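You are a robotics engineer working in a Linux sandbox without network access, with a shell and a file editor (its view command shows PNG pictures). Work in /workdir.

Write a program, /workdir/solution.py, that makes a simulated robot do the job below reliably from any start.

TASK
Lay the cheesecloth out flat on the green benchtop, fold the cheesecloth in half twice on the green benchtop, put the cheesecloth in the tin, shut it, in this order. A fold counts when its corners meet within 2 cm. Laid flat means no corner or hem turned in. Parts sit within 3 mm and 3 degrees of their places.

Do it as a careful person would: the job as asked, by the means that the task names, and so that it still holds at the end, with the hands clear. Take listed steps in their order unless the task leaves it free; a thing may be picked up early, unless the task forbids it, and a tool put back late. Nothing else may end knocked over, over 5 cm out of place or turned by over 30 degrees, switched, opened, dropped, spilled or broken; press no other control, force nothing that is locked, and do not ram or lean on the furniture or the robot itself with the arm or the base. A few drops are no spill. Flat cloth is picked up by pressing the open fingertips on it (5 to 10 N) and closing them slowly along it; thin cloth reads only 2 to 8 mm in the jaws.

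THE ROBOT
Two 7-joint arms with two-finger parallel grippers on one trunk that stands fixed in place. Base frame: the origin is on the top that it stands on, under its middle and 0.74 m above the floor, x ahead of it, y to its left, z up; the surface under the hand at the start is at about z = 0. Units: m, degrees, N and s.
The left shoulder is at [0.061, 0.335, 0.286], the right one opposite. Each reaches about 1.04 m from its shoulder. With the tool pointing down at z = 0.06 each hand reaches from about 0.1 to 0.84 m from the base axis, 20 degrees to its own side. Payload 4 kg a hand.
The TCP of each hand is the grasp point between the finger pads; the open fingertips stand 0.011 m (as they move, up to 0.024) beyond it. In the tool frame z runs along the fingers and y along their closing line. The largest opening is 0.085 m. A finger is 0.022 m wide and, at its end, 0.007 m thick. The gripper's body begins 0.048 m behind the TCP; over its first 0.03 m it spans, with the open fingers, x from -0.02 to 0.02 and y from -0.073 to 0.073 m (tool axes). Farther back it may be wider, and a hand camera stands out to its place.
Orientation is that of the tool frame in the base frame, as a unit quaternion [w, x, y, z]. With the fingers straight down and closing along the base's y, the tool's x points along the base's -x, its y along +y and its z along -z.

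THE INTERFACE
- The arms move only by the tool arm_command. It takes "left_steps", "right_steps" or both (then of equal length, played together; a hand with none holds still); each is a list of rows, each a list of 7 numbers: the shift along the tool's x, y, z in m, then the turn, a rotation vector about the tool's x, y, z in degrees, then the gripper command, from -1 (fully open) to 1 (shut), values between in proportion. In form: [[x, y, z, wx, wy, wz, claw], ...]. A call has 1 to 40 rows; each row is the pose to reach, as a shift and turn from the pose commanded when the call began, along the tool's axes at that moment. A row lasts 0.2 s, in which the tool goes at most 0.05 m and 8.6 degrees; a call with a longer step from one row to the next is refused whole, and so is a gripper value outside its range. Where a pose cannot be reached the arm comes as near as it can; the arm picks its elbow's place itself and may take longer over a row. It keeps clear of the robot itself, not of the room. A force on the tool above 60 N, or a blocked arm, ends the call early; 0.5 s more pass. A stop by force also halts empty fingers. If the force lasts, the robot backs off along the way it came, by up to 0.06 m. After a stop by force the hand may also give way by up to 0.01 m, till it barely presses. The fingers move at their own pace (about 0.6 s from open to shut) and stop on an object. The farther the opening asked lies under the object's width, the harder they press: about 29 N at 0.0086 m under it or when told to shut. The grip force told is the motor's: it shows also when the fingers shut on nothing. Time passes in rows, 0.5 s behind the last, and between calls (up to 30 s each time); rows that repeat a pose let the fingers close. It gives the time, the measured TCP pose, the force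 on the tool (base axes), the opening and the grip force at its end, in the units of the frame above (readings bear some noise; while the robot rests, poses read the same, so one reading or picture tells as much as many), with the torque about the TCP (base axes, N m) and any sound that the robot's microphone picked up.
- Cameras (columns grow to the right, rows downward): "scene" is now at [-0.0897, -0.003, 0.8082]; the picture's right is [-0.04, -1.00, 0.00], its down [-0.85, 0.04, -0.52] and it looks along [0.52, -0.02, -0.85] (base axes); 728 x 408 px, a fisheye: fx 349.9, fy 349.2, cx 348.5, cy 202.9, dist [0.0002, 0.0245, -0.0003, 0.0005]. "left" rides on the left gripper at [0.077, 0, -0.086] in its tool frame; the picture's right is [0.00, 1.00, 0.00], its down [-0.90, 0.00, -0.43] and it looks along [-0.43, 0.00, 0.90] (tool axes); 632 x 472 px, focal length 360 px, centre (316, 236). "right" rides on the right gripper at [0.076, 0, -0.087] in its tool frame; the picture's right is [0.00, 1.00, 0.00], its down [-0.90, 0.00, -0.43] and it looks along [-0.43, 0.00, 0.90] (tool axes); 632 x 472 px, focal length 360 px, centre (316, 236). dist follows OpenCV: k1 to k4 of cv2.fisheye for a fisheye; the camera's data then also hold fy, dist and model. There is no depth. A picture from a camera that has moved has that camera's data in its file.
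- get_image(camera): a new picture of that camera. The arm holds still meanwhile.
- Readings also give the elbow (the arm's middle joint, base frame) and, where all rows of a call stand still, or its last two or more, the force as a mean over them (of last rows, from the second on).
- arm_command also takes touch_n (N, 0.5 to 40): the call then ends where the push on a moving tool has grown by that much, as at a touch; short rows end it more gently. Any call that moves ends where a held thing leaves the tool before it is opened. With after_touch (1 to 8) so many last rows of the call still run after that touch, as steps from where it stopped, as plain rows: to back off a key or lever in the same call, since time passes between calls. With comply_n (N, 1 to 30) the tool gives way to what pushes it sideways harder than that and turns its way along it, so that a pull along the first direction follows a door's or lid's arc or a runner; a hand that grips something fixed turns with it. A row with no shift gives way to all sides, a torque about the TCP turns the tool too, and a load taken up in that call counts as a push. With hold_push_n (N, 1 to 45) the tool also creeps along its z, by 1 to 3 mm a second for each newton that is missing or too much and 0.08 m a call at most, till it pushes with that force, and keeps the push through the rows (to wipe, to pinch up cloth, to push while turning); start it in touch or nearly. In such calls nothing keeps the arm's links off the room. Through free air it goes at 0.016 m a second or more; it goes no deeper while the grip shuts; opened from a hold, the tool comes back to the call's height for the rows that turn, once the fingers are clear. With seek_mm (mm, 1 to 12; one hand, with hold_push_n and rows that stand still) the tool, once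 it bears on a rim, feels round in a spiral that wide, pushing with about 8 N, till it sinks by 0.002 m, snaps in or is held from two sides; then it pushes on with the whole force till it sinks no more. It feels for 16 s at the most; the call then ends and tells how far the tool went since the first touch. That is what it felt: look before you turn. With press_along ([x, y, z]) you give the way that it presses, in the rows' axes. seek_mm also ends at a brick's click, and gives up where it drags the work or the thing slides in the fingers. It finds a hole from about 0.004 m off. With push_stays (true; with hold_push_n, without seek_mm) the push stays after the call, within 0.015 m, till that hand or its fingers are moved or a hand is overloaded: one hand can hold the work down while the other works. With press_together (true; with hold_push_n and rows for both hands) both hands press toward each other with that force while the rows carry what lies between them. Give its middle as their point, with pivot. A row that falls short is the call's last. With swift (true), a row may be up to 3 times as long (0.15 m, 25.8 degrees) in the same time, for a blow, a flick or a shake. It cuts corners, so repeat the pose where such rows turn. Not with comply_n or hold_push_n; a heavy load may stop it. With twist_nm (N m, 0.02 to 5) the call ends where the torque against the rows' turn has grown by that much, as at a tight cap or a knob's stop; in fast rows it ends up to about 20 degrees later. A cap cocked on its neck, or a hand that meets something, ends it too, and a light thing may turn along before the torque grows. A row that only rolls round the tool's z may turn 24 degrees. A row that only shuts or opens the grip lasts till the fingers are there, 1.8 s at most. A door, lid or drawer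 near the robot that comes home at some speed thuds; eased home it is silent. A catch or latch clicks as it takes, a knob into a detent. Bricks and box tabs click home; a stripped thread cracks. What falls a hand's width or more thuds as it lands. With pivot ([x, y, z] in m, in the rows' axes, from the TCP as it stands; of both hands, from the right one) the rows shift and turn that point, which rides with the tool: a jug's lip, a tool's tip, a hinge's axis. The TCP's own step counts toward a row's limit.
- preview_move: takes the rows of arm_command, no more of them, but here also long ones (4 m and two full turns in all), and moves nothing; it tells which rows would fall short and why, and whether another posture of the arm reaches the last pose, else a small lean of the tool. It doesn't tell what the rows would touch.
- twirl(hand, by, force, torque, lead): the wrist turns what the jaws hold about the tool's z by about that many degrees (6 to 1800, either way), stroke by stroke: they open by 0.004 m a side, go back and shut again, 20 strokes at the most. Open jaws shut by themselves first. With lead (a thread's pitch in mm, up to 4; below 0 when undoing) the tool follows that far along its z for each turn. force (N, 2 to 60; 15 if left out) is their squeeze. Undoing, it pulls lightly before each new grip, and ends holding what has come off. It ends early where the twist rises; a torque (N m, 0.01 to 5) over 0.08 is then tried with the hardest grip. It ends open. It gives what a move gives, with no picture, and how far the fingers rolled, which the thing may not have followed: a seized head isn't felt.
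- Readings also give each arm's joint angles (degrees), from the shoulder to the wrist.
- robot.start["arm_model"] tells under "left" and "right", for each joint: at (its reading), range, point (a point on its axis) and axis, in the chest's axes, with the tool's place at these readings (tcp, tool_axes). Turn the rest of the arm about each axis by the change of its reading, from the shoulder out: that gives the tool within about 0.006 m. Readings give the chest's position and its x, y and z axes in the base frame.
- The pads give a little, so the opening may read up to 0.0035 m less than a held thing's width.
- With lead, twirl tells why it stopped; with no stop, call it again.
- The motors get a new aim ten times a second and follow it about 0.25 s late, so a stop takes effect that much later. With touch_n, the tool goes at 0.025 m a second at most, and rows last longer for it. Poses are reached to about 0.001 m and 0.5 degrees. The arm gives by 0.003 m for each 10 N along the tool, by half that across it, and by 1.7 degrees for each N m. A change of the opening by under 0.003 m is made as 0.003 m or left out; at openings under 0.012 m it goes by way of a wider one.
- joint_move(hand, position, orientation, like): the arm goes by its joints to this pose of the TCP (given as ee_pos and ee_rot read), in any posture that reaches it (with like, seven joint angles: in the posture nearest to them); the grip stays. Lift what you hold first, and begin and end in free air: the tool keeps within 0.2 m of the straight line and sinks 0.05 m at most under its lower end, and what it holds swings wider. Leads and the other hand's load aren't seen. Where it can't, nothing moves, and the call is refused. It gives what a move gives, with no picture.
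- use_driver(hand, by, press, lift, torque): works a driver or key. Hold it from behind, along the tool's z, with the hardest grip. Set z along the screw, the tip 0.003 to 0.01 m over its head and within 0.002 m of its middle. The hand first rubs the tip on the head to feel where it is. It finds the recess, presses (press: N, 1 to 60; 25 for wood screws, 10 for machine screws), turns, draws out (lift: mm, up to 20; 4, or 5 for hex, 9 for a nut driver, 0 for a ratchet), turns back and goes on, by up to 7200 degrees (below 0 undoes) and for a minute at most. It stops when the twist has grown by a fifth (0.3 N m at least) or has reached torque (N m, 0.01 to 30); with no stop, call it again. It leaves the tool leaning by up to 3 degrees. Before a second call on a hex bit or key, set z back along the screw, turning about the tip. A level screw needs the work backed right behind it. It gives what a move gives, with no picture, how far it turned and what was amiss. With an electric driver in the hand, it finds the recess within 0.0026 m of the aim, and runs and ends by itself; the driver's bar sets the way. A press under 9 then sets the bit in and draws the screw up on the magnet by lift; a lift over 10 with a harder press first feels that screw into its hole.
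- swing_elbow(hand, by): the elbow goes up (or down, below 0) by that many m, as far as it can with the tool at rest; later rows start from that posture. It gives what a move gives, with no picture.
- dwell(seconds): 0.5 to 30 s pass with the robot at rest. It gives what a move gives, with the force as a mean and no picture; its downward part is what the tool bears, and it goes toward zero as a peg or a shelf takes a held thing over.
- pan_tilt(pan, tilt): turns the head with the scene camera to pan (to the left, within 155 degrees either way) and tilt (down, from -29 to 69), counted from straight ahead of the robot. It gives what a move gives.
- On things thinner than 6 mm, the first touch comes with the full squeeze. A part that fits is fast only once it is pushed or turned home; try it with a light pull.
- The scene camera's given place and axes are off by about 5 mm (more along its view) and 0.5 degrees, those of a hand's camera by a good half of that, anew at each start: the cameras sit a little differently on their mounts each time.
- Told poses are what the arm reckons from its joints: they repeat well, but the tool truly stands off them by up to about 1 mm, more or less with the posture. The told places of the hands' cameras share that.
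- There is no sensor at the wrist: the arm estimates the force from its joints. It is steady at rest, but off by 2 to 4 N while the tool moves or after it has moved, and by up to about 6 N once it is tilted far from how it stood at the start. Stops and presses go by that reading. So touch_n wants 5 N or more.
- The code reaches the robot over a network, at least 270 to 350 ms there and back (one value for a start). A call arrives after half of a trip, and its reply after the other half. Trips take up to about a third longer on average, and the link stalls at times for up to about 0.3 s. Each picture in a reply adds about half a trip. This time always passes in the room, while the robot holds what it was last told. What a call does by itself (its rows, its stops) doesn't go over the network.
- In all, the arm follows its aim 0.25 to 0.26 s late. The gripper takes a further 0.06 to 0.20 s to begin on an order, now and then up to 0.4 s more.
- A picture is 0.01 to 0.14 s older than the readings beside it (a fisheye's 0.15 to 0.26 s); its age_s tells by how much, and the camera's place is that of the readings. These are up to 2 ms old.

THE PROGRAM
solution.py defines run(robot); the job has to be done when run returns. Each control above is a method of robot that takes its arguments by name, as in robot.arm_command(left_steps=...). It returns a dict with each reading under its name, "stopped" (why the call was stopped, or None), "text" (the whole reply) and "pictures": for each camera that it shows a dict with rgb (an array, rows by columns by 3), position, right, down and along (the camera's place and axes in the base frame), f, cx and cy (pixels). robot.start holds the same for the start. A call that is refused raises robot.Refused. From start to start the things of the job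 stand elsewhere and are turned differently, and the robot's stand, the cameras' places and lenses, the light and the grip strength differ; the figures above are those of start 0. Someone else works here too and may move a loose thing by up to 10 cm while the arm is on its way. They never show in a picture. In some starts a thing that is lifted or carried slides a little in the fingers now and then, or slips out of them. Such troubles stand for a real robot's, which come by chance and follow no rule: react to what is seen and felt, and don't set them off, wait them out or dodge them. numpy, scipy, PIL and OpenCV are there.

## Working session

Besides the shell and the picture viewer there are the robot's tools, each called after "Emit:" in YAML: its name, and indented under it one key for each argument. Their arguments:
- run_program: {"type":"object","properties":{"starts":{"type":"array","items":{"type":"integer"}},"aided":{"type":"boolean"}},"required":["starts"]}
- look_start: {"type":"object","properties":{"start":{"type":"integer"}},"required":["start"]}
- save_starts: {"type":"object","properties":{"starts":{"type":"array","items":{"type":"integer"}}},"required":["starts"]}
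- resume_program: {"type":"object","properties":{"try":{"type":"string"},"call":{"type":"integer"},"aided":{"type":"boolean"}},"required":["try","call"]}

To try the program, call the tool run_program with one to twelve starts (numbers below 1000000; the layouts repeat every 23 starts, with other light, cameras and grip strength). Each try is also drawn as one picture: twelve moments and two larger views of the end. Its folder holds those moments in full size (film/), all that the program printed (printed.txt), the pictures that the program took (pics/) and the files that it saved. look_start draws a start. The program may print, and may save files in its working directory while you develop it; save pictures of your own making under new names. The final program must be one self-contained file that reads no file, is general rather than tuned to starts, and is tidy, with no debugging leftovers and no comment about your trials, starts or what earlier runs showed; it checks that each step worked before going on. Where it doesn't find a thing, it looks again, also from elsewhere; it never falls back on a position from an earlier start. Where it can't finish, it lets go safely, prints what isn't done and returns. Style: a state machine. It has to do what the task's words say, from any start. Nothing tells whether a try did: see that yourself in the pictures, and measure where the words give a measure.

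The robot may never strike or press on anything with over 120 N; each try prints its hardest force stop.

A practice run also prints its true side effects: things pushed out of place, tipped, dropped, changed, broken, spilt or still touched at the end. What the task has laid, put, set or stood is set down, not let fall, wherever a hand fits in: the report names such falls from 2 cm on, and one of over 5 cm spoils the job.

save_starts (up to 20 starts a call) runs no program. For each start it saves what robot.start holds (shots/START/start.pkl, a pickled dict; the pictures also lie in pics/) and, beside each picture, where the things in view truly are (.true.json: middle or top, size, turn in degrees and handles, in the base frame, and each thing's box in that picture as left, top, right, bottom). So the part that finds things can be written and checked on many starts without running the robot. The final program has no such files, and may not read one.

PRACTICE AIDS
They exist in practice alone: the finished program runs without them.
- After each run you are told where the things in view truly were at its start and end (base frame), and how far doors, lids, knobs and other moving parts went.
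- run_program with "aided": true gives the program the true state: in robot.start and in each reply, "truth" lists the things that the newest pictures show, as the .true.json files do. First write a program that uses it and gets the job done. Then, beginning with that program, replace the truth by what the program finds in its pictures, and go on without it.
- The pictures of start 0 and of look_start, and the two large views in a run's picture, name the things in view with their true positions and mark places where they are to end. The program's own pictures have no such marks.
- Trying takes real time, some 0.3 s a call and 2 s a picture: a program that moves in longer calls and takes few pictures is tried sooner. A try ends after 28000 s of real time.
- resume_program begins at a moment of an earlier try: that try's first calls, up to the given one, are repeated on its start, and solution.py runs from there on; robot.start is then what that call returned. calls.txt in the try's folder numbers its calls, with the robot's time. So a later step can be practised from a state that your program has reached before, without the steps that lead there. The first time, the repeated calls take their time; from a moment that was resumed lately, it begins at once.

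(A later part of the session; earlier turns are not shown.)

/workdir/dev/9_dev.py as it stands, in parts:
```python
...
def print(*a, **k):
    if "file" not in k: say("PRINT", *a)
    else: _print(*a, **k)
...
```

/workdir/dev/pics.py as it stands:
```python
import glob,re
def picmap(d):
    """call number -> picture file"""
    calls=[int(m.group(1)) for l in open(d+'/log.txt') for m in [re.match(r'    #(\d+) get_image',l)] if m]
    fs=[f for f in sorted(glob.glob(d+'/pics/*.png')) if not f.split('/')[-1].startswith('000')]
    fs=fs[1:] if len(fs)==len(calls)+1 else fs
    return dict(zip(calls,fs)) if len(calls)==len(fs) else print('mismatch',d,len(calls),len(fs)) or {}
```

View /tmp/m.png

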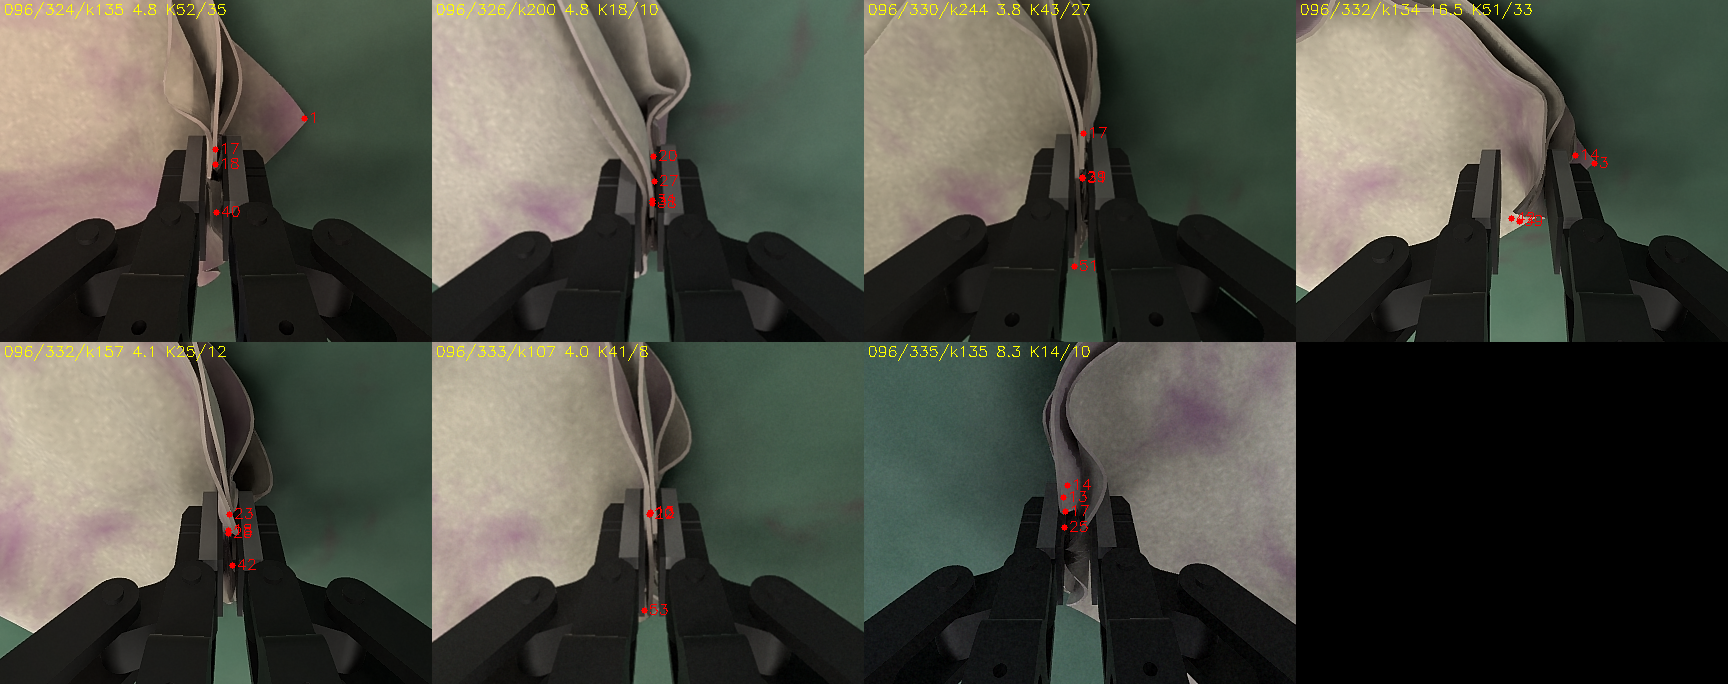

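```bash
cd /workdir; python3 - <<'E'
import glob,re,collections
for d in sorted(glob.glob('runs/0[6-9]*')):
    try: L=open(d+'/log.txt').read().split('\n')
    except: continue
    st=None; v=None; out=[]
    for l in L:
        if l.startswith('STATE'): st=l.split()[1]
        if l.startswith('  VARY fold_again'): v=l[18:]
        if l.startswith('  OPENING') and st=='fold_again' and v: out.append((v,l.split()[1:])); v=None
    for v,o in out: 
        G=globals().setdefault('G',collections.defaultdict(list)); G[(d[5:8],v)].append('/'.join(o))
for k,o in G.items(): print(k[0],k[1][:130],' '.join(o))
E
ls runs | sed 's/_start.*//' | sort | uniq -c | awk '{printf "%s:%s ",$2,$1}'
```

```text
074 {'tag': 'hi', 'height': 0.13, 'shares': (0.45,)} 3.6 4.5 2.9
074 {'tag': 'lo3', 'height': 0.06, 'shares': (0.33,)} 2.9 3.5 11.7 2.4 3.2
074 {'tag': 'hi3', 'height': 0.13, 'shares': (0.33,)} 4.4 4.4 3.1 4.0 3.6
074 {'tag': 'lo', 'height': 0.06, 'shares': (0.45,)} 6.8 4.0 2.8 4.3 5.9
075 {'tag': 'b58', 'bite': 0.058, 'tilt': 2, 'push': 10, 'short': 0.055, 'sweep': 0.058, 'height': 0.08, 'rock': 0} 3.1 3.2 4.5 9.2 4.3
075 {'tag': 'b44', 'bite': 0.044, 'tilt': 2, 'push': 10, 'short': 0.040999999999999995, 'sweep': 0.044, 'height': 0.08, 'rock': 0} 6.0 3.5 4.0 5.3 4.7 4.4 2.7 5.3
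088 {'bite': 0.06, 'margin': 0.009, 'tilt': 2.0, 'rock': 6.0, 'push': 22, 'short': 0.058, 'sweep': 0.067, 'height': 0.085} 4.4 3.1 4.4 3.4 3.2 6.5 4.9 34.3 4.8
088 {'bite': 0.048, 'margin': 0.009, 'tilt': 2.2, 'rock': 5.8, 'push': 22, 'short': 0.046, 'sweep': 0.053, 'height': 0.095} 8.1 3.6 3.1 4.6 4.2 4.4 4.1 12.0 3.3
003:1 004:1 005:4 006:12 007:1 008:10 009:1 010:1 011:1 012:1 013:1 014:1 015:1 016:1 017:1 018:1 019:1 020:1 021:1 022:1 023:1 024:6 025:1 026:1 027:1 028:1 029:1 030:1 031:1 032:1 033:1 034:1 035:1 036:12 037:1 038:1 039:1 040:1 041:1 042:12 043:12 044:12 045:1 046:1 047:1 048:1 049:1 050:1 051:1 052:1 053:1 054:1 055:1 056:1 057:12 058:1 059:1 060:1 061:1 062:1 063:1 064:1 065:1 066:1 067:1 068:1 069:1 070:1 071:12 072:12 073:12 074:12 075:12 076:12 077:12 078:1 079:1 080:1 081:1 082:1 083:1 084:12 085:1 086:12 087:12 088:12 089:1 090:1 091:1 092:1 093:1 094:1 095:1 096:12 
```

```bash
cd /workdir; head -c 2500 dev/lab2.py; echo; echo ------; head -c 2500 dev/lab.py; echo -----; head -c 1500 dev/variant_087.py; ls -lt dev | head -30
```

```text
def shot(job, *cams):
    for c in cams: job.eyes.view(c)
    say("  SHOT", SPY.n, cams, "open", [round(1000 * job.arms.opening(h), 1) for h in HANDS], json.dumps(cloth_truth()))
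def squeeze(job, poses, push=10, rows=8, comp=0.3):
    arms = job.arms
    job.approach(poses)
    arms.move(Leg({h: p.but(z=0.02) for h, p in poses.items()}, 0.025), Leg({h: p.but(z=0.004 - retreat(p.gap) + 0.0002 * length(p.lean)) for h, p in poses.items()}, 0.008))
    arms.send([arms.all(poses)] * 4, hold_push_n=push)
    now = arms.all(poses)
    arms.send([{h: p.but(xy=now[h].xy, gap=p.gap * (1 - s), z=now[h].z + comp * (retreat(p.gap) - retreat(p.gap * (1 - s)))) for h, p in poses.items()} for s in (*np.linspace(0, 1, rows + 1)[1:], 1.0)], hold_push_n=push)
    say("  OPENING", *["%.1f" % (1000 * arms.opening(h)) for h in poses])
def look(job):
    job.cloth = job.look_at_cloth(); job.corners = job.cloth.corners(); job.expected = job.cloth.centre, job.expected[1]
def cost_of(poses):
    return total([strain(h, p) for h, p in poses.items()] + [crowding(*(arm_balls(h, p) for h, p in poses.items()))] if len(poses) == 2 else [strain(h, p) for h, p in poses.items()])
def centre_lift(job, gap=0.04, inset=0.012, lean=25, push=7):
    arms = job.arms; loose = job.folds[0]
    M = np.mean(sorted(job.corners, key=lambda q: q @ loose)[:2], axis=0); u = leftward(loose)
    hand, pose = job.easiest_hand(Pose(M + inset * loose, 0.0, heading(loose), gap))
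    squeeze(job, {hand: pose}, push, 6)
    held = pose.but(gap=0.0, lean=(0.0, 0.0)); mid = M + 0.08 * loose
    job.carry(Leg({hand: held.but(z=0.03)}, 0.01), Leg({hand: held.but(xy=M + 0.04 * loose, z=0.15, lean=-loose * lean / 2)}, 0.02), Leg({hand: held.but(xy=mid, z=0.30, lean=-loose * lean)}, 0.02), Leg({hand: held.but(xy=mid, z=0.30, lean=-loose * lean)}, rows=3))
    shot(job, "scene", hand)
    half = CLOTH / 2 / math.sqrt(2); way = u * np.sign(u[1]) * SIDE[hand]
    steps = ((-0.05 - half, 0.29), (-0.05 - half, 0.255), (0.05 - half, 0.2), (0.0, 0.11), (half - 0.05, 0.035), (half - 0.015, 0.012))
    job.carry(*(Leg({hand: held.but(xy=mid + s * way, z=z + 0.004, lean=-loose * lean)}, 0.02) for s, z in steps))
    job.release([hand], 0.02 * way)
    job.folds.append(way); job.expected = mid, 45.0
def middle_lift(job, gap=0.04, inset=0.016, push=7, sense=1):
    arms = job.arms; c = job.corners; mids = (c + np.roll(c, 1, axis=0)) / 2; centre = c.mean(axis=0)
    ends = {h: max(mids, key=lambda q: SIDE[h] * (q - centre) @ directi
------
import sys,glob,re,json,numpy as np,cv2
from pics import picmap
run=sys.argv[1]; vs=sys.argv[2].split(','); cells=[]
for v in vs:
  for d in sorted(glob.glob('/workdir/runs/%s_*'%run)):
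    for l in open(d+'/log.txt'):
        m=re.match(r'  LAB (\d+) (\w+) (\w+) lean (\d+) o ([\d.]+) ([\d.]+) green ([\d.]+) valid [\d.]+ pic (\d+) (.*)',l)
        if m and m.group(1)==v and m.group(2)!='long':
            f=picmap(d)[int(m.group(8))]; im=cv2.imread(f)[150:420,150:480].copy()
            z=sorted(int(1000*c[2]) for c in json.loads(m.group(9))['own_corners'])
            cv2.putText(im,'V%s %s o%s %s'%(v,m.group(2),m.group(6),z),(3,14),0,0.5,(0,0,255),1); cells.append(im)
N=4; cells=cells[:16]; cells+=[0*cells[0]]*(-len(cells)%N)
cv2.imwrite('/tmp/m.png',np.vstack([np.hstack(cells[k:k+N]) for k in range(0,len(cells),N)]))
-----
stop_at(real=1700)
_k = claim("v087"); _n = Counter()
def _true(): return np.array(cloth_truth()["own_corners"])
def _stroke_at(job, edge, outward, reach, tilt=-1.5, free=False):
    options = [(s.cost + length(edge - SHOULDER[h][:2]), h, s) for h in HANDS for s in pinches_at(h, edge - reach * direction(outward), outward + 180, replace(STROKE, bite=reach, tilt=tilt)) if s.cost < 1 and (free or fingers_fit(s, job.eyes))]
    if options:
        _, hand, s = min(options, key=lambda o: o[0]); job.approach({hand: s.pose.but(xy=s.anchor, gap=0.0)}); job.stroke({hand: s}); job.arms.lift([hand], 0.03)
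_inspect = Job.inspect
def inspect(job):
    cloth = job.cloth = job.look_at_cloth()
    if cloth is not None and job.folds and job.ironings == 0 and _n["fresh"] != job.visits["fold_once"] * 100 + job.visits["fold_again"]:
        _n["fresh"] = job.visits["fold_once"] * 100 + job.visits["fold_again"]
        job.corners = cloth.shaped(FLAT if len(job.folds) == 1 else (0.16, 0.2), (0.16, 0.2))
        if job.corners is not None and len(job.folds) == 1:
            u = job.folds[0]; ends = sorted(job.corners, key=lambda q: q @ u)[2:]
            for c in ends:
                inward = unit(-u + unit(np.mean(ends, axis=0) - c)); close_up(job, c, inward, "f1")
                t = _true(); t = t[np.argsort(np.linalg.norm(t[:, :2] - c, axis=1))[:2]]
                if length(t[0] - t[1]) > 0.014:
                    say("  NOTE f1stroke"); _stroke_at(job, c + 0.02 * inward + 0.014 * u, headitotal 304
-rw-r--r-- 1 agent agent  1428 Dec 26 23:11 kk.py
-rw-r--r-- 1 agent agent  1438 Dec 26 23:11 variant.py
-rw-r--r-- 1 agent agent  9761 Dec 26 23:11 9_dev.py
-rw-r--r-- 1 agent agent  1612 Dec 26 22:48 top.py
-rw-r--r-- 1 agent agent  1944 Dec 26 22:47 g1.py
-rw-r--r-- 1 agent agent  1079 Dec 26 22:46 edge.py
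-rw-r--r-- 1 agent agent   404 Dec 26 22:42 vs.py
-rw-r--r-- 1 agent agent   668 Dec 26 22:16 w.py
-rw-r--r-- 1 agent agent  3029 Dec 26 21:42 variant_087.py
-rw-r--r-- 1 agent agent  2163 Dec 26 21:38 g2.py
-rw-r--r-- 1 agent agent  2192 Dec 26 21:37 k.py
-rw-r--r-- 1 agent agent  2464 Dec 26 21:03 tr.py
-rw-r--r-- 1 agent agent   855 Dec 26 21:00 peeks.py
-rw-r--r-- 1 agent agent  1254 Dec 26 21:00 close.py
-rw-r--r-- 1 agent agent  1384 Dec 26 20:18 miss.py
-rw-r--r-- 1 agent agent 17472 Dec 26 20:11 lab2.py
-rw-r--r-- 1 agent agent   680 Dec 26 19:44 all.py
-rw-r--r-- 1 agent agent   424 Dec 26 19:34 pics.py
-rw-r--r-- 1 agent agent  1193 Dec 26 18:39 pk.py
-rw-r--r-- 1 agent agent  1314 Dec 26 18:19 pz.py
-rw-r--r-- 1 agent agent  2185 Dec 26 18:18 f2.py
-rw-r--r-- 1 agent agent   832 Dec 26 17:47 lab.py
-rw-r--r-- 1 agent agent  1031 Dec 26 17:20 t6.py
-rw-r--r-- 1 agent agent 12985 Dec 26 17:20 ylib.py
-rw-r--r-- 1 agent agent  3511 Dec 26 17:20 xlib.py
-rw-r--r-- 1 agent agent  2122 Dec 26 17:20 x1.py
-rw-r--r-- 1 agent agent  2384 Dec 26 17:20 t5.py
-rw-r--r-- 1 agent agent   594 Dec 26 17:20 t4.py
-rw-r--r-- 1 agent agent   704 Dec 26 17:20 t3.py
```

```bash
cd /workdir; grep -n "^def " dev/lab2.py dev/xlib.py dev/ylib.py | cut -c1-190; sed -n '/^def peel\|^def lab\|^def plough/,/^def /p' dev/lab2.py | head -60 | cut -c1-260
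```

```text
dev/lab2.py:1:def shot(job, *cams):
dev/lab2.py:4:def squeeze(job, poses, push=10, rows=8, comp=0.3):
dev/lab2.py:12:def look(job):
dev/lab2.py:14:def cost_of(poses):
dev/lab2.py:16:def centre_lift(job, gap=0.04, inset=0.012, lean=25, push=7):
dev/lab2.py:29:def middle_lift(job, gap=0.04, inset=0.016, push=7, sense=1):
dev/lab2.py:41:def end_grips(job, d, lean):
dev/lab2.py:51:def s_lay(job, d=0.022, lean=18):
dev/lab2.py:72:def over(job, d=0.022, lean=18, arrive=36, twist=90, short=0.03):
dev/lab2.py:87:def begin(robot, run, folds):
dev/lab2.py:91:def level_plough(job, hand, p, push=22, rounds=2, dh=0.0021, rows=8, late=0.001, close_push=None, cap=8, start_err=0.0, comp=0.8):
dev/lab2.py:111:def try_pinch(job, side, share, bite=0.045, margin=0.009, **kw):
dev/lab2.py:126:def short_sides(job): return [k for k, (a, b) in enumerate(sides(job.corners)) if length(b - a) < 0.26]
dev/lab2.py:127:def fold2(job, bite=0.045, share=0.47, short=0.042, aside=0.004, height=0.1, sweep=0.045, slide=0.0, rest=0.011, margin=0.009, **kw):
dev/lab2.py:145:def stow2(job, d=0.024, flip=30, push=10):
dev/lab2.py:167:def stow3(job, bite=0.04, share=0.5, margin=0.009, comb=True, **kw):
dev/lab2.py:191:def precurl(job, bite=0.031, spot=0.25):
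dev/xlib.py:6:def rz(a): return Rot.from_euler('z', a, degrees=True).as_matrix()
dev/xlib.py:7:def ori(yaw): return rz(yaw) @ DOWN
dev/xlib.py:8:def claw(w): return float(np.clip(1 - 2 * w / 0.085, -1, 1))
dev/xlib.py:53:def tip(w): return float(np.interp(w, [0, 0.025, 0.04, 0.05, 0.06, 0.07, 0.085], [0.024, 0.0238, 0.0225, 0.021, 0.019, 0.0165, 0.011]))
dev/xlib.py:54:def wrap(a): return (a + 180) % 360 - 180
dev/xlib.py:55:def pinch(x, g, w0=0.04, push=7, zs=0.07, n=8):
dev/ylib.py:8:def unit(v): v = np.asarray(v, float); return v / (np.linalg.norm(v) + 1e-12)
dev/ylib.py:9:def heading(v): return float(np.degrees(np.arctan2(v[1], v[0])))
dev/ylib.py:10:def direction(a): return np.array([np.cos(np.radians(a)), np.sin(np.radians(a))])
dev/ylib.py:11:def claw(w): return float(np.clip(1 - 2 * w / 0.085, -1, 1))
dev/ylib.py:26:def easy_yaw(h, xy, yaw, period=180):
dev/ylib.py:29:def claim(name):
dev/ylib.py:96:def pinch(x, g, push=7, zs=0.07, n=4):
dev/ylib.py:100:def stretch(x, start, limit=0.36):
dev/ylib.py:109:def lay(x, d, y0, xe=0.585):
dev/ylib.py:112:def rough_flatten(x):
dev/ylib.py:127:def survey(x, y0):
dev/ylib.py:130:def run(robot):
dev/ylib.py:135:def corner_pose(h, c, i, j, k, th, w0, a, b, ref=(0, 0)):
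dev/ylib.py:140:def leaned(h, g, rmin=0.258):
dev/ylib.py:145:def pinch2(x, g, push=8, zs=0.05, n=3):
dev/ylib.py:149:def top(x, xy, z=0.36):
dev/ylib.py:152:def fold1(x, c, B=0.028, m=0.004, a=0.013, hgt=0.11, back=0.0, sweep=0.035, pics=False):
dev/ylib.py:174:def spread(c): return round(max(np.linalg.norm(a - b) for a in c for b in c), 4)
dev/ylib.py:175:def fold2(x, K0, F0, K1, F1, two, B=0.032, m=0.005, hgt=0.10, back=0.0, frac=0.5, pics=False, iron=True):
dev/ylib.py:198:def plough(x, g, inward, s=1.0, push=8, zs=0.04, n=4):
```

```bash
cd /workdir; python3 - <<'E'
import glob,re,collections,json,numpy as np
# every fold-2 pinch with the present grip: hand, readings at the press and after closing
for d in sorted(glob.glob('runs/08[4-7]*')+glob.glob('runs/096*')):
    L=open(d+'/log.txt').read().split('\n'); st=None; buf=[]
    for l in L:
        if l.startswith('STATE'): st=l.split()[1]; buf=[]
        buf.append(l)
        if l.startswith('  OPENING') and st=='fold_again':
            p=[x for x in buf if 'PINCH' in x][0]; c=[x for x in buf if 'hold_push' in x or 'touch_n' in x]
            f=lambda x:re.search(r"\('[lr]', \[[^\]]*, (\S+)\], (\[[^\]]*\])",x).groups()
            print(d[5:].replace('_start','/'),l.split()[1],re.sub(r"[\[\]\(\)',]|False|PINCH|eft|ight",'',p),*[ '%.1f %s'%(1000*float(f(x)[0])-24,f(x)[1].replace('.0','').replace(' ','')) for x in c])
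E
```

```text
084/0 6.7    l 0.311 -0.243 96 -354 0.0 0.0 0.0  -2.0 [-3,4,21] 1.0 [2,-10,20]
084/11 4.0    l 0.299 0.172 -90 -180 -0.0 0.0 0.0  -4.0 [-4,1,22] 1.0 [1,8,20]
084/13 4.8    r 0.298 -0.056 88 -182 0.0 0.0 0.0  -2.0 [-2,-2,22] 1.0 [-2,-10,21]
084/14 3.2    l 0.322 -0.214 90 -180 0.0 0.0 0.0  -1.0 [-2,5,22] 1.0 [-2,-5,21]
084/16 5.9    l 0.297 0.112 -90 -180 0.0 -0.0 0.0  -2.0 [-3,6,21] 1.0 [-2,9,17]
084/18 4.5    l 0.3 0.097 -89 -179 0.0 -0.0 0.0  -1.0 [-2,2,22] 1.0 [-3,6,21]
084/2 6.8    l 0.238 0.085 -91 -361 0.0 -0.0 0.0  -2.0 [-1,2,22] 1.0 [1,10,18]
084/20 3.2    l 0.342 0.064 -92 -182 -0.0 0.0 0.0  -4.0 [-3,3,22] 1.0 [1,3,16]
084/4 9.9    l 0.307 0.104 -91 -181 -0.0 0.0 0.0  -4.0 [-4,3,22] 1.0 [-1,11,20]
084/8 5.3    l 0.166 0.028 44 -226 0.0 0.0 0.0  -4.0 [-4,4,24] 1.0 [-5,-3,22]
085/20 2.3    l 0.339 0.109 -92 -182 -0.0 0.0 0.0  -1.0 [-1,0,22] 1.0 [1,5,20]
086/0 6.0    l 0.301 -0.233 89 -361 -0.0 -2.0 0.0  1.0 [-0,0,0] -2.0 [-4,4,22] 1.0 [0,-8,21]
086/0 2.9    l 0.321 0.055 -93 -183 0.0 2.0 0.0  1.0 [-1,-1,-0] -2.0 [-5,2,23] 1.0 [-1,5,21]
086/1 4.8    l 0.308 -0.204 89 -181 -0.0 -2.0 0.0  0.0 [0,1,1] -2.0 [-4,5,22] 1.0 [1,-5,21]
086/1 3.7    l 0.314 -0.183 88 -182 -0.0 -2.0 0.0  0.0 [1,1,2] -2.0 [-2,6,22] 1.0 [-1,-5,22]
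086/11 6.5    l 0.3 -0.115 88 -182 -0.0 -2.0 0.0  0.0 [-0,-0,-0] -2.0 [-4,4,22] 1.0 [-1,-6,21]
086/11 4.5    r 0.3 -0.086 90 -180 -0.0 -2.0 0.0  1.0 [-0,1,1] -2.0 [-5,-2,23] 1.0 [-1,-9,20]
086/11 6.5    r 0.302 -0.089 91 -179 0.0 -2.0 0.0  0.0 [-0,1,-2] -2.0 [-4,0,22] 1.0 [-3,-10,18]
086/2 10.3    r 0.46 0.089 180 -90 2.0 -0.0 0.0  0.0 [2,1,-2] -2.0 [-1,-4,22] 1.0 [10,-1,20]
086/3 4.4    l 0.395 0.23 -137 -227 2.0 2.0 0.0  1.0 [-2,-1,0] -2.0 [-5,3,24] 1.0 [4,2,20]
086/3 3.2    l 0.383 0.234 -133 -223 2.0 2.0 0.0  1.0 [-3,-1,1] -2.0 [-4,2,24] 1.0 [3,2,21]
086/4 3.7    l 0.322 -0.169 91 -179 0.0 -2.0 0.0  0.0 [-2,-1,0] -2.0 [-5,3,22] 1.0 [-2,-6,21]
086/4 6.8    l 0.34 -0.17 92 -178 0.0 -2.0 0.0  -1.0 [-1,-1,1] -2.0 [-4,3,21] 1.0 [-2,-6,21]
086/4 3.7    l 0.315 -0.159 90 -180 0.0 -2.0 0.0  2.0 [-1,-1,0] -2.0 [-5,3,22] 1.0 [-2,-6,20]
086/5 8.0    l 0.25 -0.206 86 -364 -0.0 -2.0 0.0  1.0 [-1,0,-1] -2.0 [-2,5,22] 1.0 [-2,-8,23]
086/5 2.4    l 0.278 0.074 -95 -185 0.0 2.0 0.0  1.0 [-0,2,0] -1.0 [-3,3,22] 1.0 [1,6,20]
086/6 6.5    l 0.316 -0.244 88 -182 -0.0 -2.0 0.0  1.0 [0,-1,1] -2.0 [-2,3,22] 1.0 [-1,-6,20]
086/6 6.5    l 0.317 0.041 -92 -182 0.0 2.0 0.0  1.0 [0,-2,0] -2.0 [-4,1,23] 1.0 [-0,10,21]
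086/7 3.2    l 0.24 -0.18 89 -361 -0.0 -2.0 0.0  0.0 [2,1,-0] -2.0 [-1,4,22] 0.0 [-0,-8,21]
086/8 5.3    l 0.396 0.205 -138 -228 2.0 2.0 0.0  0.0 [-2,0,-2] -2.0 [-4,2,21] 1.0 [5,6,20]
086/9 7.3    l 0.311 0.061 -93 -183 0.0 2.0 0.0  1.0 [0,-0,1] -2.0 [-3,5,24] 0.0 [-1,11,21]
087/1 6.4    l 0.31 0.086 -90 -180 -0.0 2.0 0.0  1.0 [-1,2,2] -2.0 [-3,5,23] 1.0 [-0,12,21]
087/12 3.2    l 0.293 0.09 -92 -182 0.0 2.0 0.0  1.0 [0,-1,1] -2.0 [-3,0,21] 1.0 [-1,6,19]
087/13 6.8    r 0.293 -0.059 88 -182 -0.0 -2.0 0.0  1.0 [1,1,1] -2.0 [-2,-2,22] 1.0 [-1,-11,19]
087/13 8.8    r 0.3 0.212 -95 -185 0.0 2.0 0.0  0.0 [0,0,0] -2.0 [-2,-4,22] 1.0 [-1,9,22]
087/14 6.1    l 0.319 -0.212 90 -360 -0.0 -2.0 0.0  1.0 [-1,1,-3] -2.0 [-3,5,22] 1.0 [-0,-7,21]
087/14 2.4    l 0.317 -0.186 90 -180 0.0 -2.0 0.0  0.0 [-2,1,-1] -2.0 [-5,5,21] 1.0 [-2,-6,22]
087/15 3.6    l 0.315 -0.21 89 -181 -0.0 -2.0 0.0  1.0 [0,-2,1] -2.0 [-2,3,21] 1.0 [0,-6,22]
087/16 6.3    l 0.301 0.107 -92 -182 0.0 2.0 0.0  1.0 [0,3,-0] -2.0 [-3,5,22] 1.0 [1,12,20]
087/16 6.7    l 0.274 0.082 -85 -355 -0.0 2.0 0.0  0.0 [1,3,1] -2.0 [-1,4,22] 1.0 [-0,11,20]
087/17 4.0    l 0.307 -0.227 90 -360 -0.0 -2.0 0.0  0.0 [0,-0,1] -2.0 [-2,4,22] 1.0 [1,-5,22]
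087/17 4.4    l 0.289 -0.232 86 -364 -0.0 -2.0 0.0  1.0 [2,1,0] -2.0 [-2,5,22] 1.0 [0,-4,22]
087/18 6.0    l 0.292 0.112 -88 -178 -0.0 2.0 0.0  0.0 [1,-1,0] -2.0 [0,2,21] 1.0 [1,9,19]
087/19 3.3    l 0.331 0.122 -95 -185 0.0 2.0 0.0  1.0 [0,0,1] -1.0 [-2,3,22] 1.0 [0,4,22]
087/19 4.1    l 0.316 0.12 -91 -181 0.0 2.0 0.0  1.0 [1,0,0] -1.0 [-3,3,22] 1.0 [0,5,21]
087/19 5.6    l 0.323 0.119 -91 -181 0.0 2.0 0.0  1.0 [0,0,-0] -1.0 [-2,3,22] 1.0 [2,7,20]
087/20 3.7    l 0.326 0.08 -92 -182 0.0 2.0 0.0  1.0 [2,0,-3] -2.0 [-2,2,21] 1.0 [-1,4,19]
087/21 2.8    l 0.318 0.082 -92 -182 0.0 2.0 0.0  1.0 [1,0,2] -2.0 [-0,2,24] 1.0 [-1,5,20]
087/21 6.7    l 0.324 0.112 -92 -182 0.0 2.0 0.0  2.0 [0,1,1] -2.0 [-2,2,22] 1.0 [-1,8,20]
087/22 6.3    l 0.316 0.081 -94 -184 0.0 2.0 0.0  1.0 [-0,2,3] -2.0 [-3,4,21] 1.0 [-0,12,19]
096/322 2.8    l 0.315 -0.244 91 -359 0.0 -2.0 0.0  1.0 [1,0,2] -2.0 [-3,2,22] 1.0 [-2,-5,22]
096/322 4.4    l 0.314 0.033 -88 -358 -0.0 2.0 0.0  1.0 [-1,2,4] -2.0 [-4,3,23] 1.0 [-4,9,21]
096/322 3.2    l 0.328 -0.25 91 -359 0.0 -2.0 0.0  0.0 [-1,-0,3] -2.0 [-3,3,22] 1.0 [2,-5,22]
096/322 6.8    l 0.326 0.031 -88 -358 -0.0 2.0 0.0  1.0 [-3,0,2] -2.0 [-3,2,23] 1.0 [-2,7,20]
096/324 6.4    r 0.229 0.163 -91 -181 0.0 2.0 0.0  1.0 [-1,2,0] -2.0 [-2,-1,22] 1.0 [-1,9,21]
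096/324 6.8    r 0.234 0.141 -88 -178 -0.0 2.0 0.0  2.0 [0,1,-0] -2.0 [-2,-2,22] 1.0 [-1,7,21]
096/325 4.1    l 0.162 -0.012 46 -224 -2.0 -2.0 0.0  0.0 [-1,3,-2] -2.0 [-3,5,22] 1.0 [-5,-2,20]
096/325 4.1    l 0.355 0.19 -131 -221 2.0 2.0 0.0  1.0 [-1,4,2] -2.0 [-3,7,21] 1.0 [4,6,19]
096/326 6.9    l 0.285 0.118 -93 -183 0.0 2.0 0.0  1.0 [0,1,0] -2.0 [-2,5,23] 1.0 [1,10,20]
096/327 3.2    l 0.285 0.068 -88 -358 -0.0 2.0 0.0  1.0 [-0,0,1] -2.0 [-2,3,22] 1.0 [-0,6,21]
096/327 3.2    l 0.295 -0.212 90 -360 0.0 -2.0 0.0  0.0 [-1,-0,1] -2.0 [-4,4,22] 1.0 [-1,-5,22]
096/327 8.4    l 0.267 0.097 -88 -358 -0.0 2.0 0.0  1.0 [0,0,0] -1.0 [-3,1,22] 1.0 [-1,10,18]
096/328 3.9    l 0.217 -0.212 72 -198 -1.0 -2.0 0.0  1.0 [1,-0,-0] -4.0 [-2,5,22] -1.0 [-1,-4,22]
096/328 8.1    l 0.299 0.047 -105 -195 1.0 2.0 0.0  1.0 [-1,-1,0] -3.0 [-2,2,21] -1.0 [3,12,21]
096/328 2.9    l 0.243 -0.222 77 -193 -1.0 -2.0 0.0  0.0 [1,0,1] -4.0 [0,6,22] -1.0 [-0,-4,21]
096/328 4.4    l 0.308 0.045 -102 -192 0.0 2.0 0.0  0.0 [2,0,0] -3.0 [0,4,22] -1.0 [4,8,20]
096/330 5.9    l 0.363 0.234 -138 -228 2.0 2.0 0.0  1.0 [1,2,1] -2.0 [-1,5,22] 1.0 [5,7,21]
096/332 6.7    l 0.373 0.213 -142 -232 2.0 1.0 0.0  1.0 [-1,1,-1] -2.0 [-3,5,22] 1.0 [7,8,20]
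096/333 6.3    l 0.311 0.152 -88 -178 -0.0 2.0 0.0  1.0 [-0,1,-3] -2.0 [-2,3,22] 1.0 [-1,12,19]
096/335 6.1    l 0.305 -0.061 88 -182 -0.0 -2.0 0.0  1.0 [0,-0,0] -1.0 [-2,5,23] 1.0 [-1,-7,20]
096/335 3.2    r 0.31 -0.049 95 -175 0.0 -2.0 0.0  1.0 [-0,0,5] -1.0 [-3,-2,21] 1.0 [-2,-6,21]
096/335 2.9    r 0.286 0.229 -84 -174 -0.0 2.0 0.0  0.0 [-2,-0,5] -1.0 [-4,-4,22] 1.0 [-1,6,22]
096/336 3.1    l 0.313 -0.217 89 -181 -0.0 -2.0 0.0  0.0 [-1,-1,2] -2.0 [-2,4,22] 1.0 [-1,-5,22]
096/336 2.7    l 0.345 0.058 -90 -180 -0.0 2.0 0.0  1.0 [-0,-0,1] -2.0 [-4,2,22] 1.0 [-0,5,21]
096/336 2.3    l 0.327 -0.216 92 -358 0.0 -2.0 0.0  1.0 [-1,1,1] -2.0 [-4,4,22] 1.0 [0,-5,22]
096/336 4.3    l 0.32 0.057 -87 -357 -0.0 2.0 0.0  2.0 [1,-0,2] -2.0 [-2,1,22] 1.0 [1,8,21]
096/336 3.5    l 0.312 -0.208 87 -183 -0.0 -2.0 0.0  1.0 [1,0,1] -2.0 [-2,5,22] 1.0 [1,-5,23]
096/336 2.7    l 0.325 0.066 -92 -182 0.0 2.0 0.0  1.0 [-0,0,2] -2.0 [-2,3,23] 0.0 [0,4,20]
```

```bash
cd /workdir; sed -n '41,215p' dev/lab2.py | cut -c1-330
```

```text
def end_grips(job, d, lean):
    loose = job.folds[0]
    for side, (a, b) in enumerate(sides(job.corners)):
        if length(b - a) > 0.26: continue
        u = leftward(unit(b - a)); far = job.corners[(side + 3) % 4], job.corners[(side + 2) % 4]
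        for hands in itertools.permutations(HANDS):
            outs = {hands[0]: unit(a - b), hands[1]: unit(b - a)}; tips = dict(zip(hands, (a, b)))
            ins = {h: unit(u - outs[h]) for h in HANDS}
            for yaws in itertools.product(*(yaw_choices(h, tips[h], heading(ins[h]), 180) for h in HANDS)):
                yield u, outs, ins, dict(zip(hands, far)), {h: Pose(tips[h] + d * ins[h], 0.0, y, 0.08, -ins[h] * lean) for h, y in zip(HANDS, yaws)}
def s_lay(job, d=0.022, lean=18):
    arms = job.arms; options = []; drop = CLOTH - 0.02; w = direction(job.place.yaw); end = job.place.centre - 0.12 * w
    for u, outs, ins, far, poses in end_grips(job, d, lean):
        turn = wrap(heading(w) - heading(u)); mid = np.mean([p.xy for p in poses.values()], axis=0)
        def at(xy, z, t, poses=poses, mid=mid):
            R = np.column_stack([direction(t), direction(t + 90)])
            return {h: Pose(xy + 0.96 * R @ (p.xy - mid), z, p.yaw + t, 0.0, R @ p.lean) for h, p in poses.items()}
        path = [at(mid + 0.01 * u, 0.03, 0), at(mid + 0.1 * u, 0.17, 0), at(mid + 0.19 * u, 0.3, 0), at(mid + 0.19 * u, drop + 0.045, 0), at(end, drop + 0.045, turn / 2)]
        path += [at(end + s * w, z, turn) for s, z in ((-0.04, drop + 0.04), (-0.035, drop + 0.016), (0.08, drop - 0.034), (0.225, 0.125), (0.19, 0.118), (0.05, 0.011))]
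        options.append((cost_of(poses) + max(map(cost_of, path)), poses, path, at, turn, [round(cost_of(q), 1) for q in [poses] + path]))
    for o in options: say("  OPT", o[-1])
    cost, poses, path, at, turn, _ = min(options, key=lambda o: (o[0], sum(c == math.inf for c in o[-1]))); say("  PLAN", cost)
    squeeze(job, poses)
    job.carry(*(Leg(q, 0.025) for q in path[:6])); shot(job, "scene")
    job.carry(*(Leg(q, 0.025) for q in path[6:-1])); shot(job, "scene", "left")
    c = np.array(cloth_truth()["own_corners"]); free = c[np.argsort(c[:, 2])[:2], :2].mean(axis=0)
    side = np.sign((free - end) @ leftward(w)); goal = free - side * leftward(w) * CLOTH / 4 + (d * 0.707 - 0.004) * w
    top = end + 0.19 * w
    job.carry(Leg(at(top + 0.6 * (goal - top), 0.06, turn), 0.02), Leg(at(top + 0.95 * (goal - top), 0.022, turn), 0.02), Leg(at(goal, 0.012, turn), 0.007)); shot(job, "scene", "left")
    job.release(list(HANDS), 0 * w)
    job.folds = [side * leftward(w), -w]; job.expected = goal + 0.07 * w, heading(w)
def over(job, d=0.022, lean=18, arrive=36, twist=90, short=0.03):
    options = []
    for u, outs, ins, far, poses in end_grips(job, d, lean):
        goals = {}
        for h, p in poses.items():
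            sense = np.sign(wrap(heading(outs[h]) - heading(u))); t = direction(heading(ins[h]) + sense * twist)
            goals[h] = Pose(far[h] - short * u - 0.02 * outs[h], 0.024, p.yaw + sense * twist, 0.0, t * arrive)
        path = [{h: between(poses[h], goals[h], s).but(z=z) for h in HANDS} for s, z in ((0.02, 0.025), (0.2, 0.08), (0.5, 0.15), (0.8, 0.08), (0.97, 0.035), (1, 0.024))]
        options.append((cost_of(poses) + max(map(cost_of, path)), poses, path, u, [round(cost_of(q), 1) for q in [poses] + path]))
    for o in options: say("  OPT", o[-1])
    cost, poses, path, u, _ = min(options, key=lambda o: (o[0], sum(c == math.inf for c in o[-1]))); say("  PLAN", cost)
    squeeze(job, poses)
    job.carry(*(Leg(q, 0.02) for q in path)); shot(job, "scene", "left", "right")
    job.release(list(HANDS), 0 * u, 0.0, 0.07)
    job.folds.append(u); job.expected = job.corners.mean(axis=0) + 0.087 * u, heading(u)
def begin(robot, run, folds):
    job = setup(robot, run); job.eyes.boxes_moved = lambda v: False
    if folds: job.folds = [next(f for f in (pickle.load(open(f, "rb"))["folds"] for f in sorted(__import__("glob").glob("/workdir/runs/%s/c*.pkl" % run))) if len(f) == 1)[0]]; job.expected = job.place.centre + 0.087 * job.folds[0], job.place.yaw
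    look(job); return job
def level_plough(job, hand, p, push=22, rounds=2, dh=0.0021, rows=8, late=0.001, close_push=None, cap=8, start_err=0.0, comp=0.8):
    arms = job.arms; way = direction(p.inward); g0 = p.pose.gap
    tilt = lambda gap, dh=dh: min(cap, math.degrees(math.asin(dh / (gap + 0.007))))
    base = np.array(p.pose.lean); pose = p.pose.but(lean=base - (tilt(g0) + start_err) * way)
    job.approach({hand: pose})
    arms.move(Leg({hand: pose.but(z=0.02)}, 0.025), Leg({hand: pose.but(z=0.003 - retreat(g0) + 0.0002 * length(base))}, 0.008))
    log = []
    def note(): log.append("t%.2f z%.1f f%.0f q%.2f" % (-arms.pose[hand].lean @ way, 1000 * arms.pose[hand].z, arms.reading[hand + "_force"][2], np.array(arms.reading[hand + "_ft_torque"][:2]) @ leftward(way)))
    note(); before = arms.pose[hand]
    arms.send([arms.all([hand])] * 5, hold_push_n=push); note()
    for _ in range(rounds):
        now = arms.pose[hand]; give = (now.lean - before.lean) @ way; before = now
        arms.send([{hand: now.but(lean=now.lean + give * way)}] * 2, hold_push_n=push); note()
    now = arms.pose[hand]; path = []
    for share in (*np.linspace(0, 1, rows + 1)[1:], 1.0):
        gap = g0 * (1 - share)
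        path.append({hand: now.shifted((p.anchor - pose.xy) * share, gap=gap, lean=now.lean - (tilt(gap, dh + late * min(1, 2 * share)) - tilt(g0)) * way, z=now.z + comp * (retreat(g0) - retreat(gap)))})
    _, stopped = arms.send(path, hold_push_n=close_push or push); note()
    say("  LEVEL", " | ".join(log), stopped or "")
    return pose, base
def try_pinch(job, side, share, bite=0.045, margin=0.009, **kw):
    global HEM_MARGIN
    arms = job.arms; a, b = job.corners[side], job.corners[(side + 1) % 4]; u = leftward(unit(b - a)); HEM_MARGIN = margin
    if (a - b) @ job.folds[0] < 0: a, b = b, a
    edge = a + share * (b - a)
    options = [(p.cost + length(edge - SHOULDER[h][:2]), h, p) for h in HANDS for p in pinches_at(h, edge + bite * u, heading(u), bite, tilt=0) if p.cost < 0.8 and fingers_fit(p, job.eyes)]
    HEM_MARGIN = 0.006
    if not options: return
    _, hand, p = min(options, key=lambda o: o[0]); say("  SPOT", side, share, hand, kw)
    pose, base = level_plough(job, hand, p, **kw)
    low = arms.pose[hand].but(lean=base)
    arms.move(Leg({hand: low.shifted(0.005 * u, z=0.02)}, 0.01), Leg({hand: low.shifted(0.02 * u, z=0.045)}, 0.012), within=1.0)
    job.eyes.view(hand); say("  OPENING %.1f" % (1000 * arms.opening(hand)))
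    say("  PEEK", SPY.n, hand, json.dumps(dict(anchor=_r(p.anchor, 4), inward=p.inward, gap=p.pose.gap, opening=arms.opening(hand), folds=len(job.folds))), json.dumps(cloth_truth()))
    arms.move(Leg({hand: low.shifted(-0.01 * u, z=0.012)}, 0.015), Leg({hand: pose.but(z=0.005, lean=base)}, rows=4), {hand: pose.but(z=0.05, lean=base)}, within=1.0)
def short_sides(job): return [k for k, (a, b) in enumerate(sides(job.corners)) if length(b - a) < 0.26]
def fold2(job, bite=0.045, share=0.47, short=0.042, aside=0.004, height=0.1, sweep=0.045, slide=0.0, rest=0.011, margin=0.009, **kw):
    global HEM_MARGIN
    arms = job.arms
    SECOND.bite, SECOND.tilt, SECOND.short, SECOND.aside, SECOND.height, SECOND.shares, SECOND.rest = bite, 0, short, aside, height, (share,), rest
    HEM_MARGIN = margin; fold = second_fold(job.corners, job.folds[0], job.eyes)[1]; HEM_MARGIN = 0.006
    if fold.cost == math.inf: return job.start_over()
    (hand, p), = fold.pinches.items(); u = fold.across
    draw_cloth(job.cloth, "cloth", [(hand, p)]); say("  PINCH", [(hand, _r(p.anchor), round(p.inward), round(p.pose.yaw), _r(p.pose.lean, 0), round(p.cost, 2), False)])
    pose, base = level_plough(job, hand, p, **{"rounds": 0, **kw})
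    low = arms.pose[hand].but(lean=base)
    arms.move(Leg({hand: low.shifted(0.005 * u, z=0.02)}, 0.01), Leg({hand: low.shifted(0.02 * u, z=0.045)}, 0.012), within=1.0)
    job.eyes.view(hand); say("  OPENING %.1f" % (1000 * arms.opening(hand)))
    say("  PEEK", SPY.n, hand, json.dumps(dict(anchor=_r(p.anchor, 4), inward=p.inward, gap=p.pose.gap, opening=arms.opening(hand), folds=len(job.folds))), json.dumps(cloth_truth()))
    top, goal = fold.tops[hand], fold.goals[hand]
    job.carry(Leg({hand: top}, 0.02), *(Leg({hand: between(top, goal, s).but(z=z + 0.0002 * length(goal.lean))}, step) for s, z, step in ((0.6, 0.48 * height, 0.02), (0.94, rest + 0.012, 0.02), (1.0, rest, 0.007))))
    job.release([hand], sweep * u, slide * u)
    job.folds.append(u); job.expected, job.ironings = (fold.outline.mean(axis=0), heading(u)), 2
    return job.inspect
def stow2(job, d=0.024, flip=30, push=10):
    arms, eyes = job.arms, job.eyes
    corner = max(job.corners, key=lambda q: q @ sum(job.folds)); inward = unit(job.corners.mean(axis=0) - corner); half = CLOTH / 2 / math.sqrt(2); options = []
    steps = ((0.01 - half, 0.30, 1), (0.01 - half, 0.24, 1), (0.05 - half, 0.17, 1), (0.0, 0.095, .7), (half - d - 0.015, 0.03, .2), (half - d, 0.009, 0))
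    for hand, k, lean in itertools.product(HANDS, range(4), (flip, flip / 2)):
        way = direction(eyes.tin.yaw + 45 + 90 * k); turn = wrap(heading(-way) - heading(inward))
        for p in pinches_at(hand, corner + d * inward, heading(inward) + 90, WIDE - HEM_MARGIN, top_only=True):
            if p.cost < 1 and fingers_fit(p, eyes) and length(eyes.tin.centre - SHOULDER[hand][:2]) < 0.75:
                path = [eased(hand, Pose(eyes.tin.centre + ahead * way, z, p.pose.yaw + turn, 0.0, -way * lean * f)) for ahead, z, f in steps]
                options.append((total([p.cost, max(c for c, _ in path)]) + abs(turn) / 1000 + (flip - lean) / 30, hand, p, [q for _, q in path], way, lean))
    if not options: return job.start_over()
    cost, hand, p, path, way, flip = min(options, key=lambda o: o[0]); say("  PLAN", cost, flip)
    draw_cloth(job.cloth, "cloth", [(hand, p)])
    squeeze(job, {hand: p.pose}, push)
    held = arms.pose[hand].but(lean=np.array(p.pose.lean))
    arms.move(Leg({hand: held.shifted(0.005 * inward, z=0.02)}, 0.01), Leg({hand: held.shifted(0.02 * inward, z=0.045)}, 0.012), within=1.0)
    job.eyes.view(hand); say("  PEEK", SPY.n, hand, json.dumps(dict(anchor=_r(p.anchor, 4), inward=p.inward, gap=p.pose.gap, opening=arms.opening(hand), folds=len(job.folds))), json.dumps(cloth_truth()))
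    job.carry(Leg({hand: eased(hand, held.shifted(0.05 * inward, z=0.15, lean=inward * flip * 0.7))[1]}, 0.02), Leg({hand: eased(hand, held.shifted(0.12 * inward, z=path[0].z, lean=inward * flip))[1]}, 0.02),
              Leg({hand: path[0]}, 0.025, arc=True), Leg({hand: path[0]}, rows=3))
    job.carry(*(Leg({hand: q}, 0.015) for q in path[1:]))
    job.release([hand], 0 * way, 0 * way, 0.07)
    return job.check_tin
def stow3(job, bite=0.04, share=0.5, margin=0.009, comb=True, **kw):
    global HEM_MARGIN
    arms, eyes = job.arms, job.eyes; loose, u0 = job.folds
    a, b = sorted(sorted(job.corners, key=lambda q: q @ u0)[:2], key=lambda q: -q @ loose)
    u = leftward(unit(b - a)); u = u * np.sign(u @ u0); edge = a + share * (b - a); drop = CLOTH / 2 - bite; end = CLOTH / 4 - bite + 0.012; options = []
    steps = ((-0.15, drop + 0.085), (-0.15, drop + 0.03), (-0.115, drop + 0.025), (-0.04, drop - 0.01), (end - 0.035, 0.08), (end - 0.005, 0.035), (end, 0.012))
    HEM_MARGIN = margin
    for hand, k in itertools.product(HANDS, range(4)):
        way = direction(eyes.tin.yaw + 90 * k); turn = wrap(heading(-way) - heading(u)); aside = (edge - (a + b) / 2) @ leftward(u) * leftward(-way)
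        for p in pinches_at(hand, edge + bite * u, heading(u), bite, tilt=0):
            if p.cost < 1 and fingers_fit(p, eyes):
                path = [eased(hand, Pose(eyes.tin.centre + aside + ahead * way, z, p.pose.yaw + turn, 0.0), z < 0.05) for ahead, z in steps]
                options.append((total([p.cost, max(c for c, _ in path)]) + abs(turn) / 500, hand, p, [q for _, q in path], way))
    HEM_MARGIN = 0.006
    if not options: return job.start_over()
    cost, hand, p, path, way = min(options, key=lambda o: o[0]); say("  PLAN", cost)
    pose, base = level_plough(job, hand, p, **{"rounds": 0, "dh": 0.003, "late": 0, "push": 16, **kw}); draw_cloth(job.cloth, "cloth", [(hand, p)])
    held = arms.pose[hand].but(lean=base)
    arms.move(Leg({hand: held.but(z=0.02)}, 0.01), Leg({hand: held.shifted(0.01 * u, z=0.06)}, 0.015), within=1.0); say("  OPENING %.1f" % (1000 * arms.opening(hand)))
    job.carry(Leg({hand: eased(hand, held.shifted(0.06 * u, z=path[0].z, lean=(0.0, 0.0)), False)[1]}, 0.02), Leg({hand: path[0]}, 0.025, arc=True), Leg({hand: path[0]}, rows=2))
    job.eyes.view(hand); say("  PEEK", SPY.n, hand, json.dumps(dict(anchor=_r(p.anchor, 4), inward=p.inward, gap=p.pose.gap, opening=arms.opening(hand), folds=len(job.folds))), json.dumps(cloth_truth()))
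    job.carry(*(Leg({hand: q}, 0.015) for q in path[1:]))
    job.release([hand], 0.015 * way, 0 * way, 0.07)
    return job.check_tin
def precurl(job, bite=0.031, spot=0.25):
    """Crease both side hems in the far half, then lay the cloth again turned over."""
    arms, place = job.arms, job.place; w = direction(place.yaw); c = job.corners
    order = sorted(c, key=lambda q: q @ w); near = {h: max(order[:2], key=lambda q: SIDE[h] * q @ leftward(w)) for h in HANDS}; far = {h: max(order[2:], key=lambda q: SIDE[h] * q @ leftward(w)) for h in HANDS}
    v = unit(near["left"] - near["right"]); w = -leftward(v)
    pinches = {h: min(pinches_at(h, far[h] + spot * (near[h] - far[h]) - SIDE[h] * bite * v, heading(-SIDE[h] * v), bite), key=lambda p: p.cost) for h in HANDS}
    job.pinch(pinches)
    arms.move(Leg(arms.all(z=0.006), 0.01)); opened = {h: pinches[h].pose.but(z=0.004) for h in HANDS}
    arms.move(Leg(opened, rows=4), {h: p.but(z=0.05) for h, p in opened.items()})
    best = min((hem_grip(dict(zip(HANDS, pair)), place, True) for pair in itertools.product(*(pinches_at(h, near[h] + BITE * w - SIDE[h] * 0.018 * v, heading(w)) for h in HANDS))), key=lambda o: o[0])
    say("  PLAN", best[0])
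    job.pinch(best[1][0]); job.lay(best[1][1]); job.expected = place.centre, place.yaw
```

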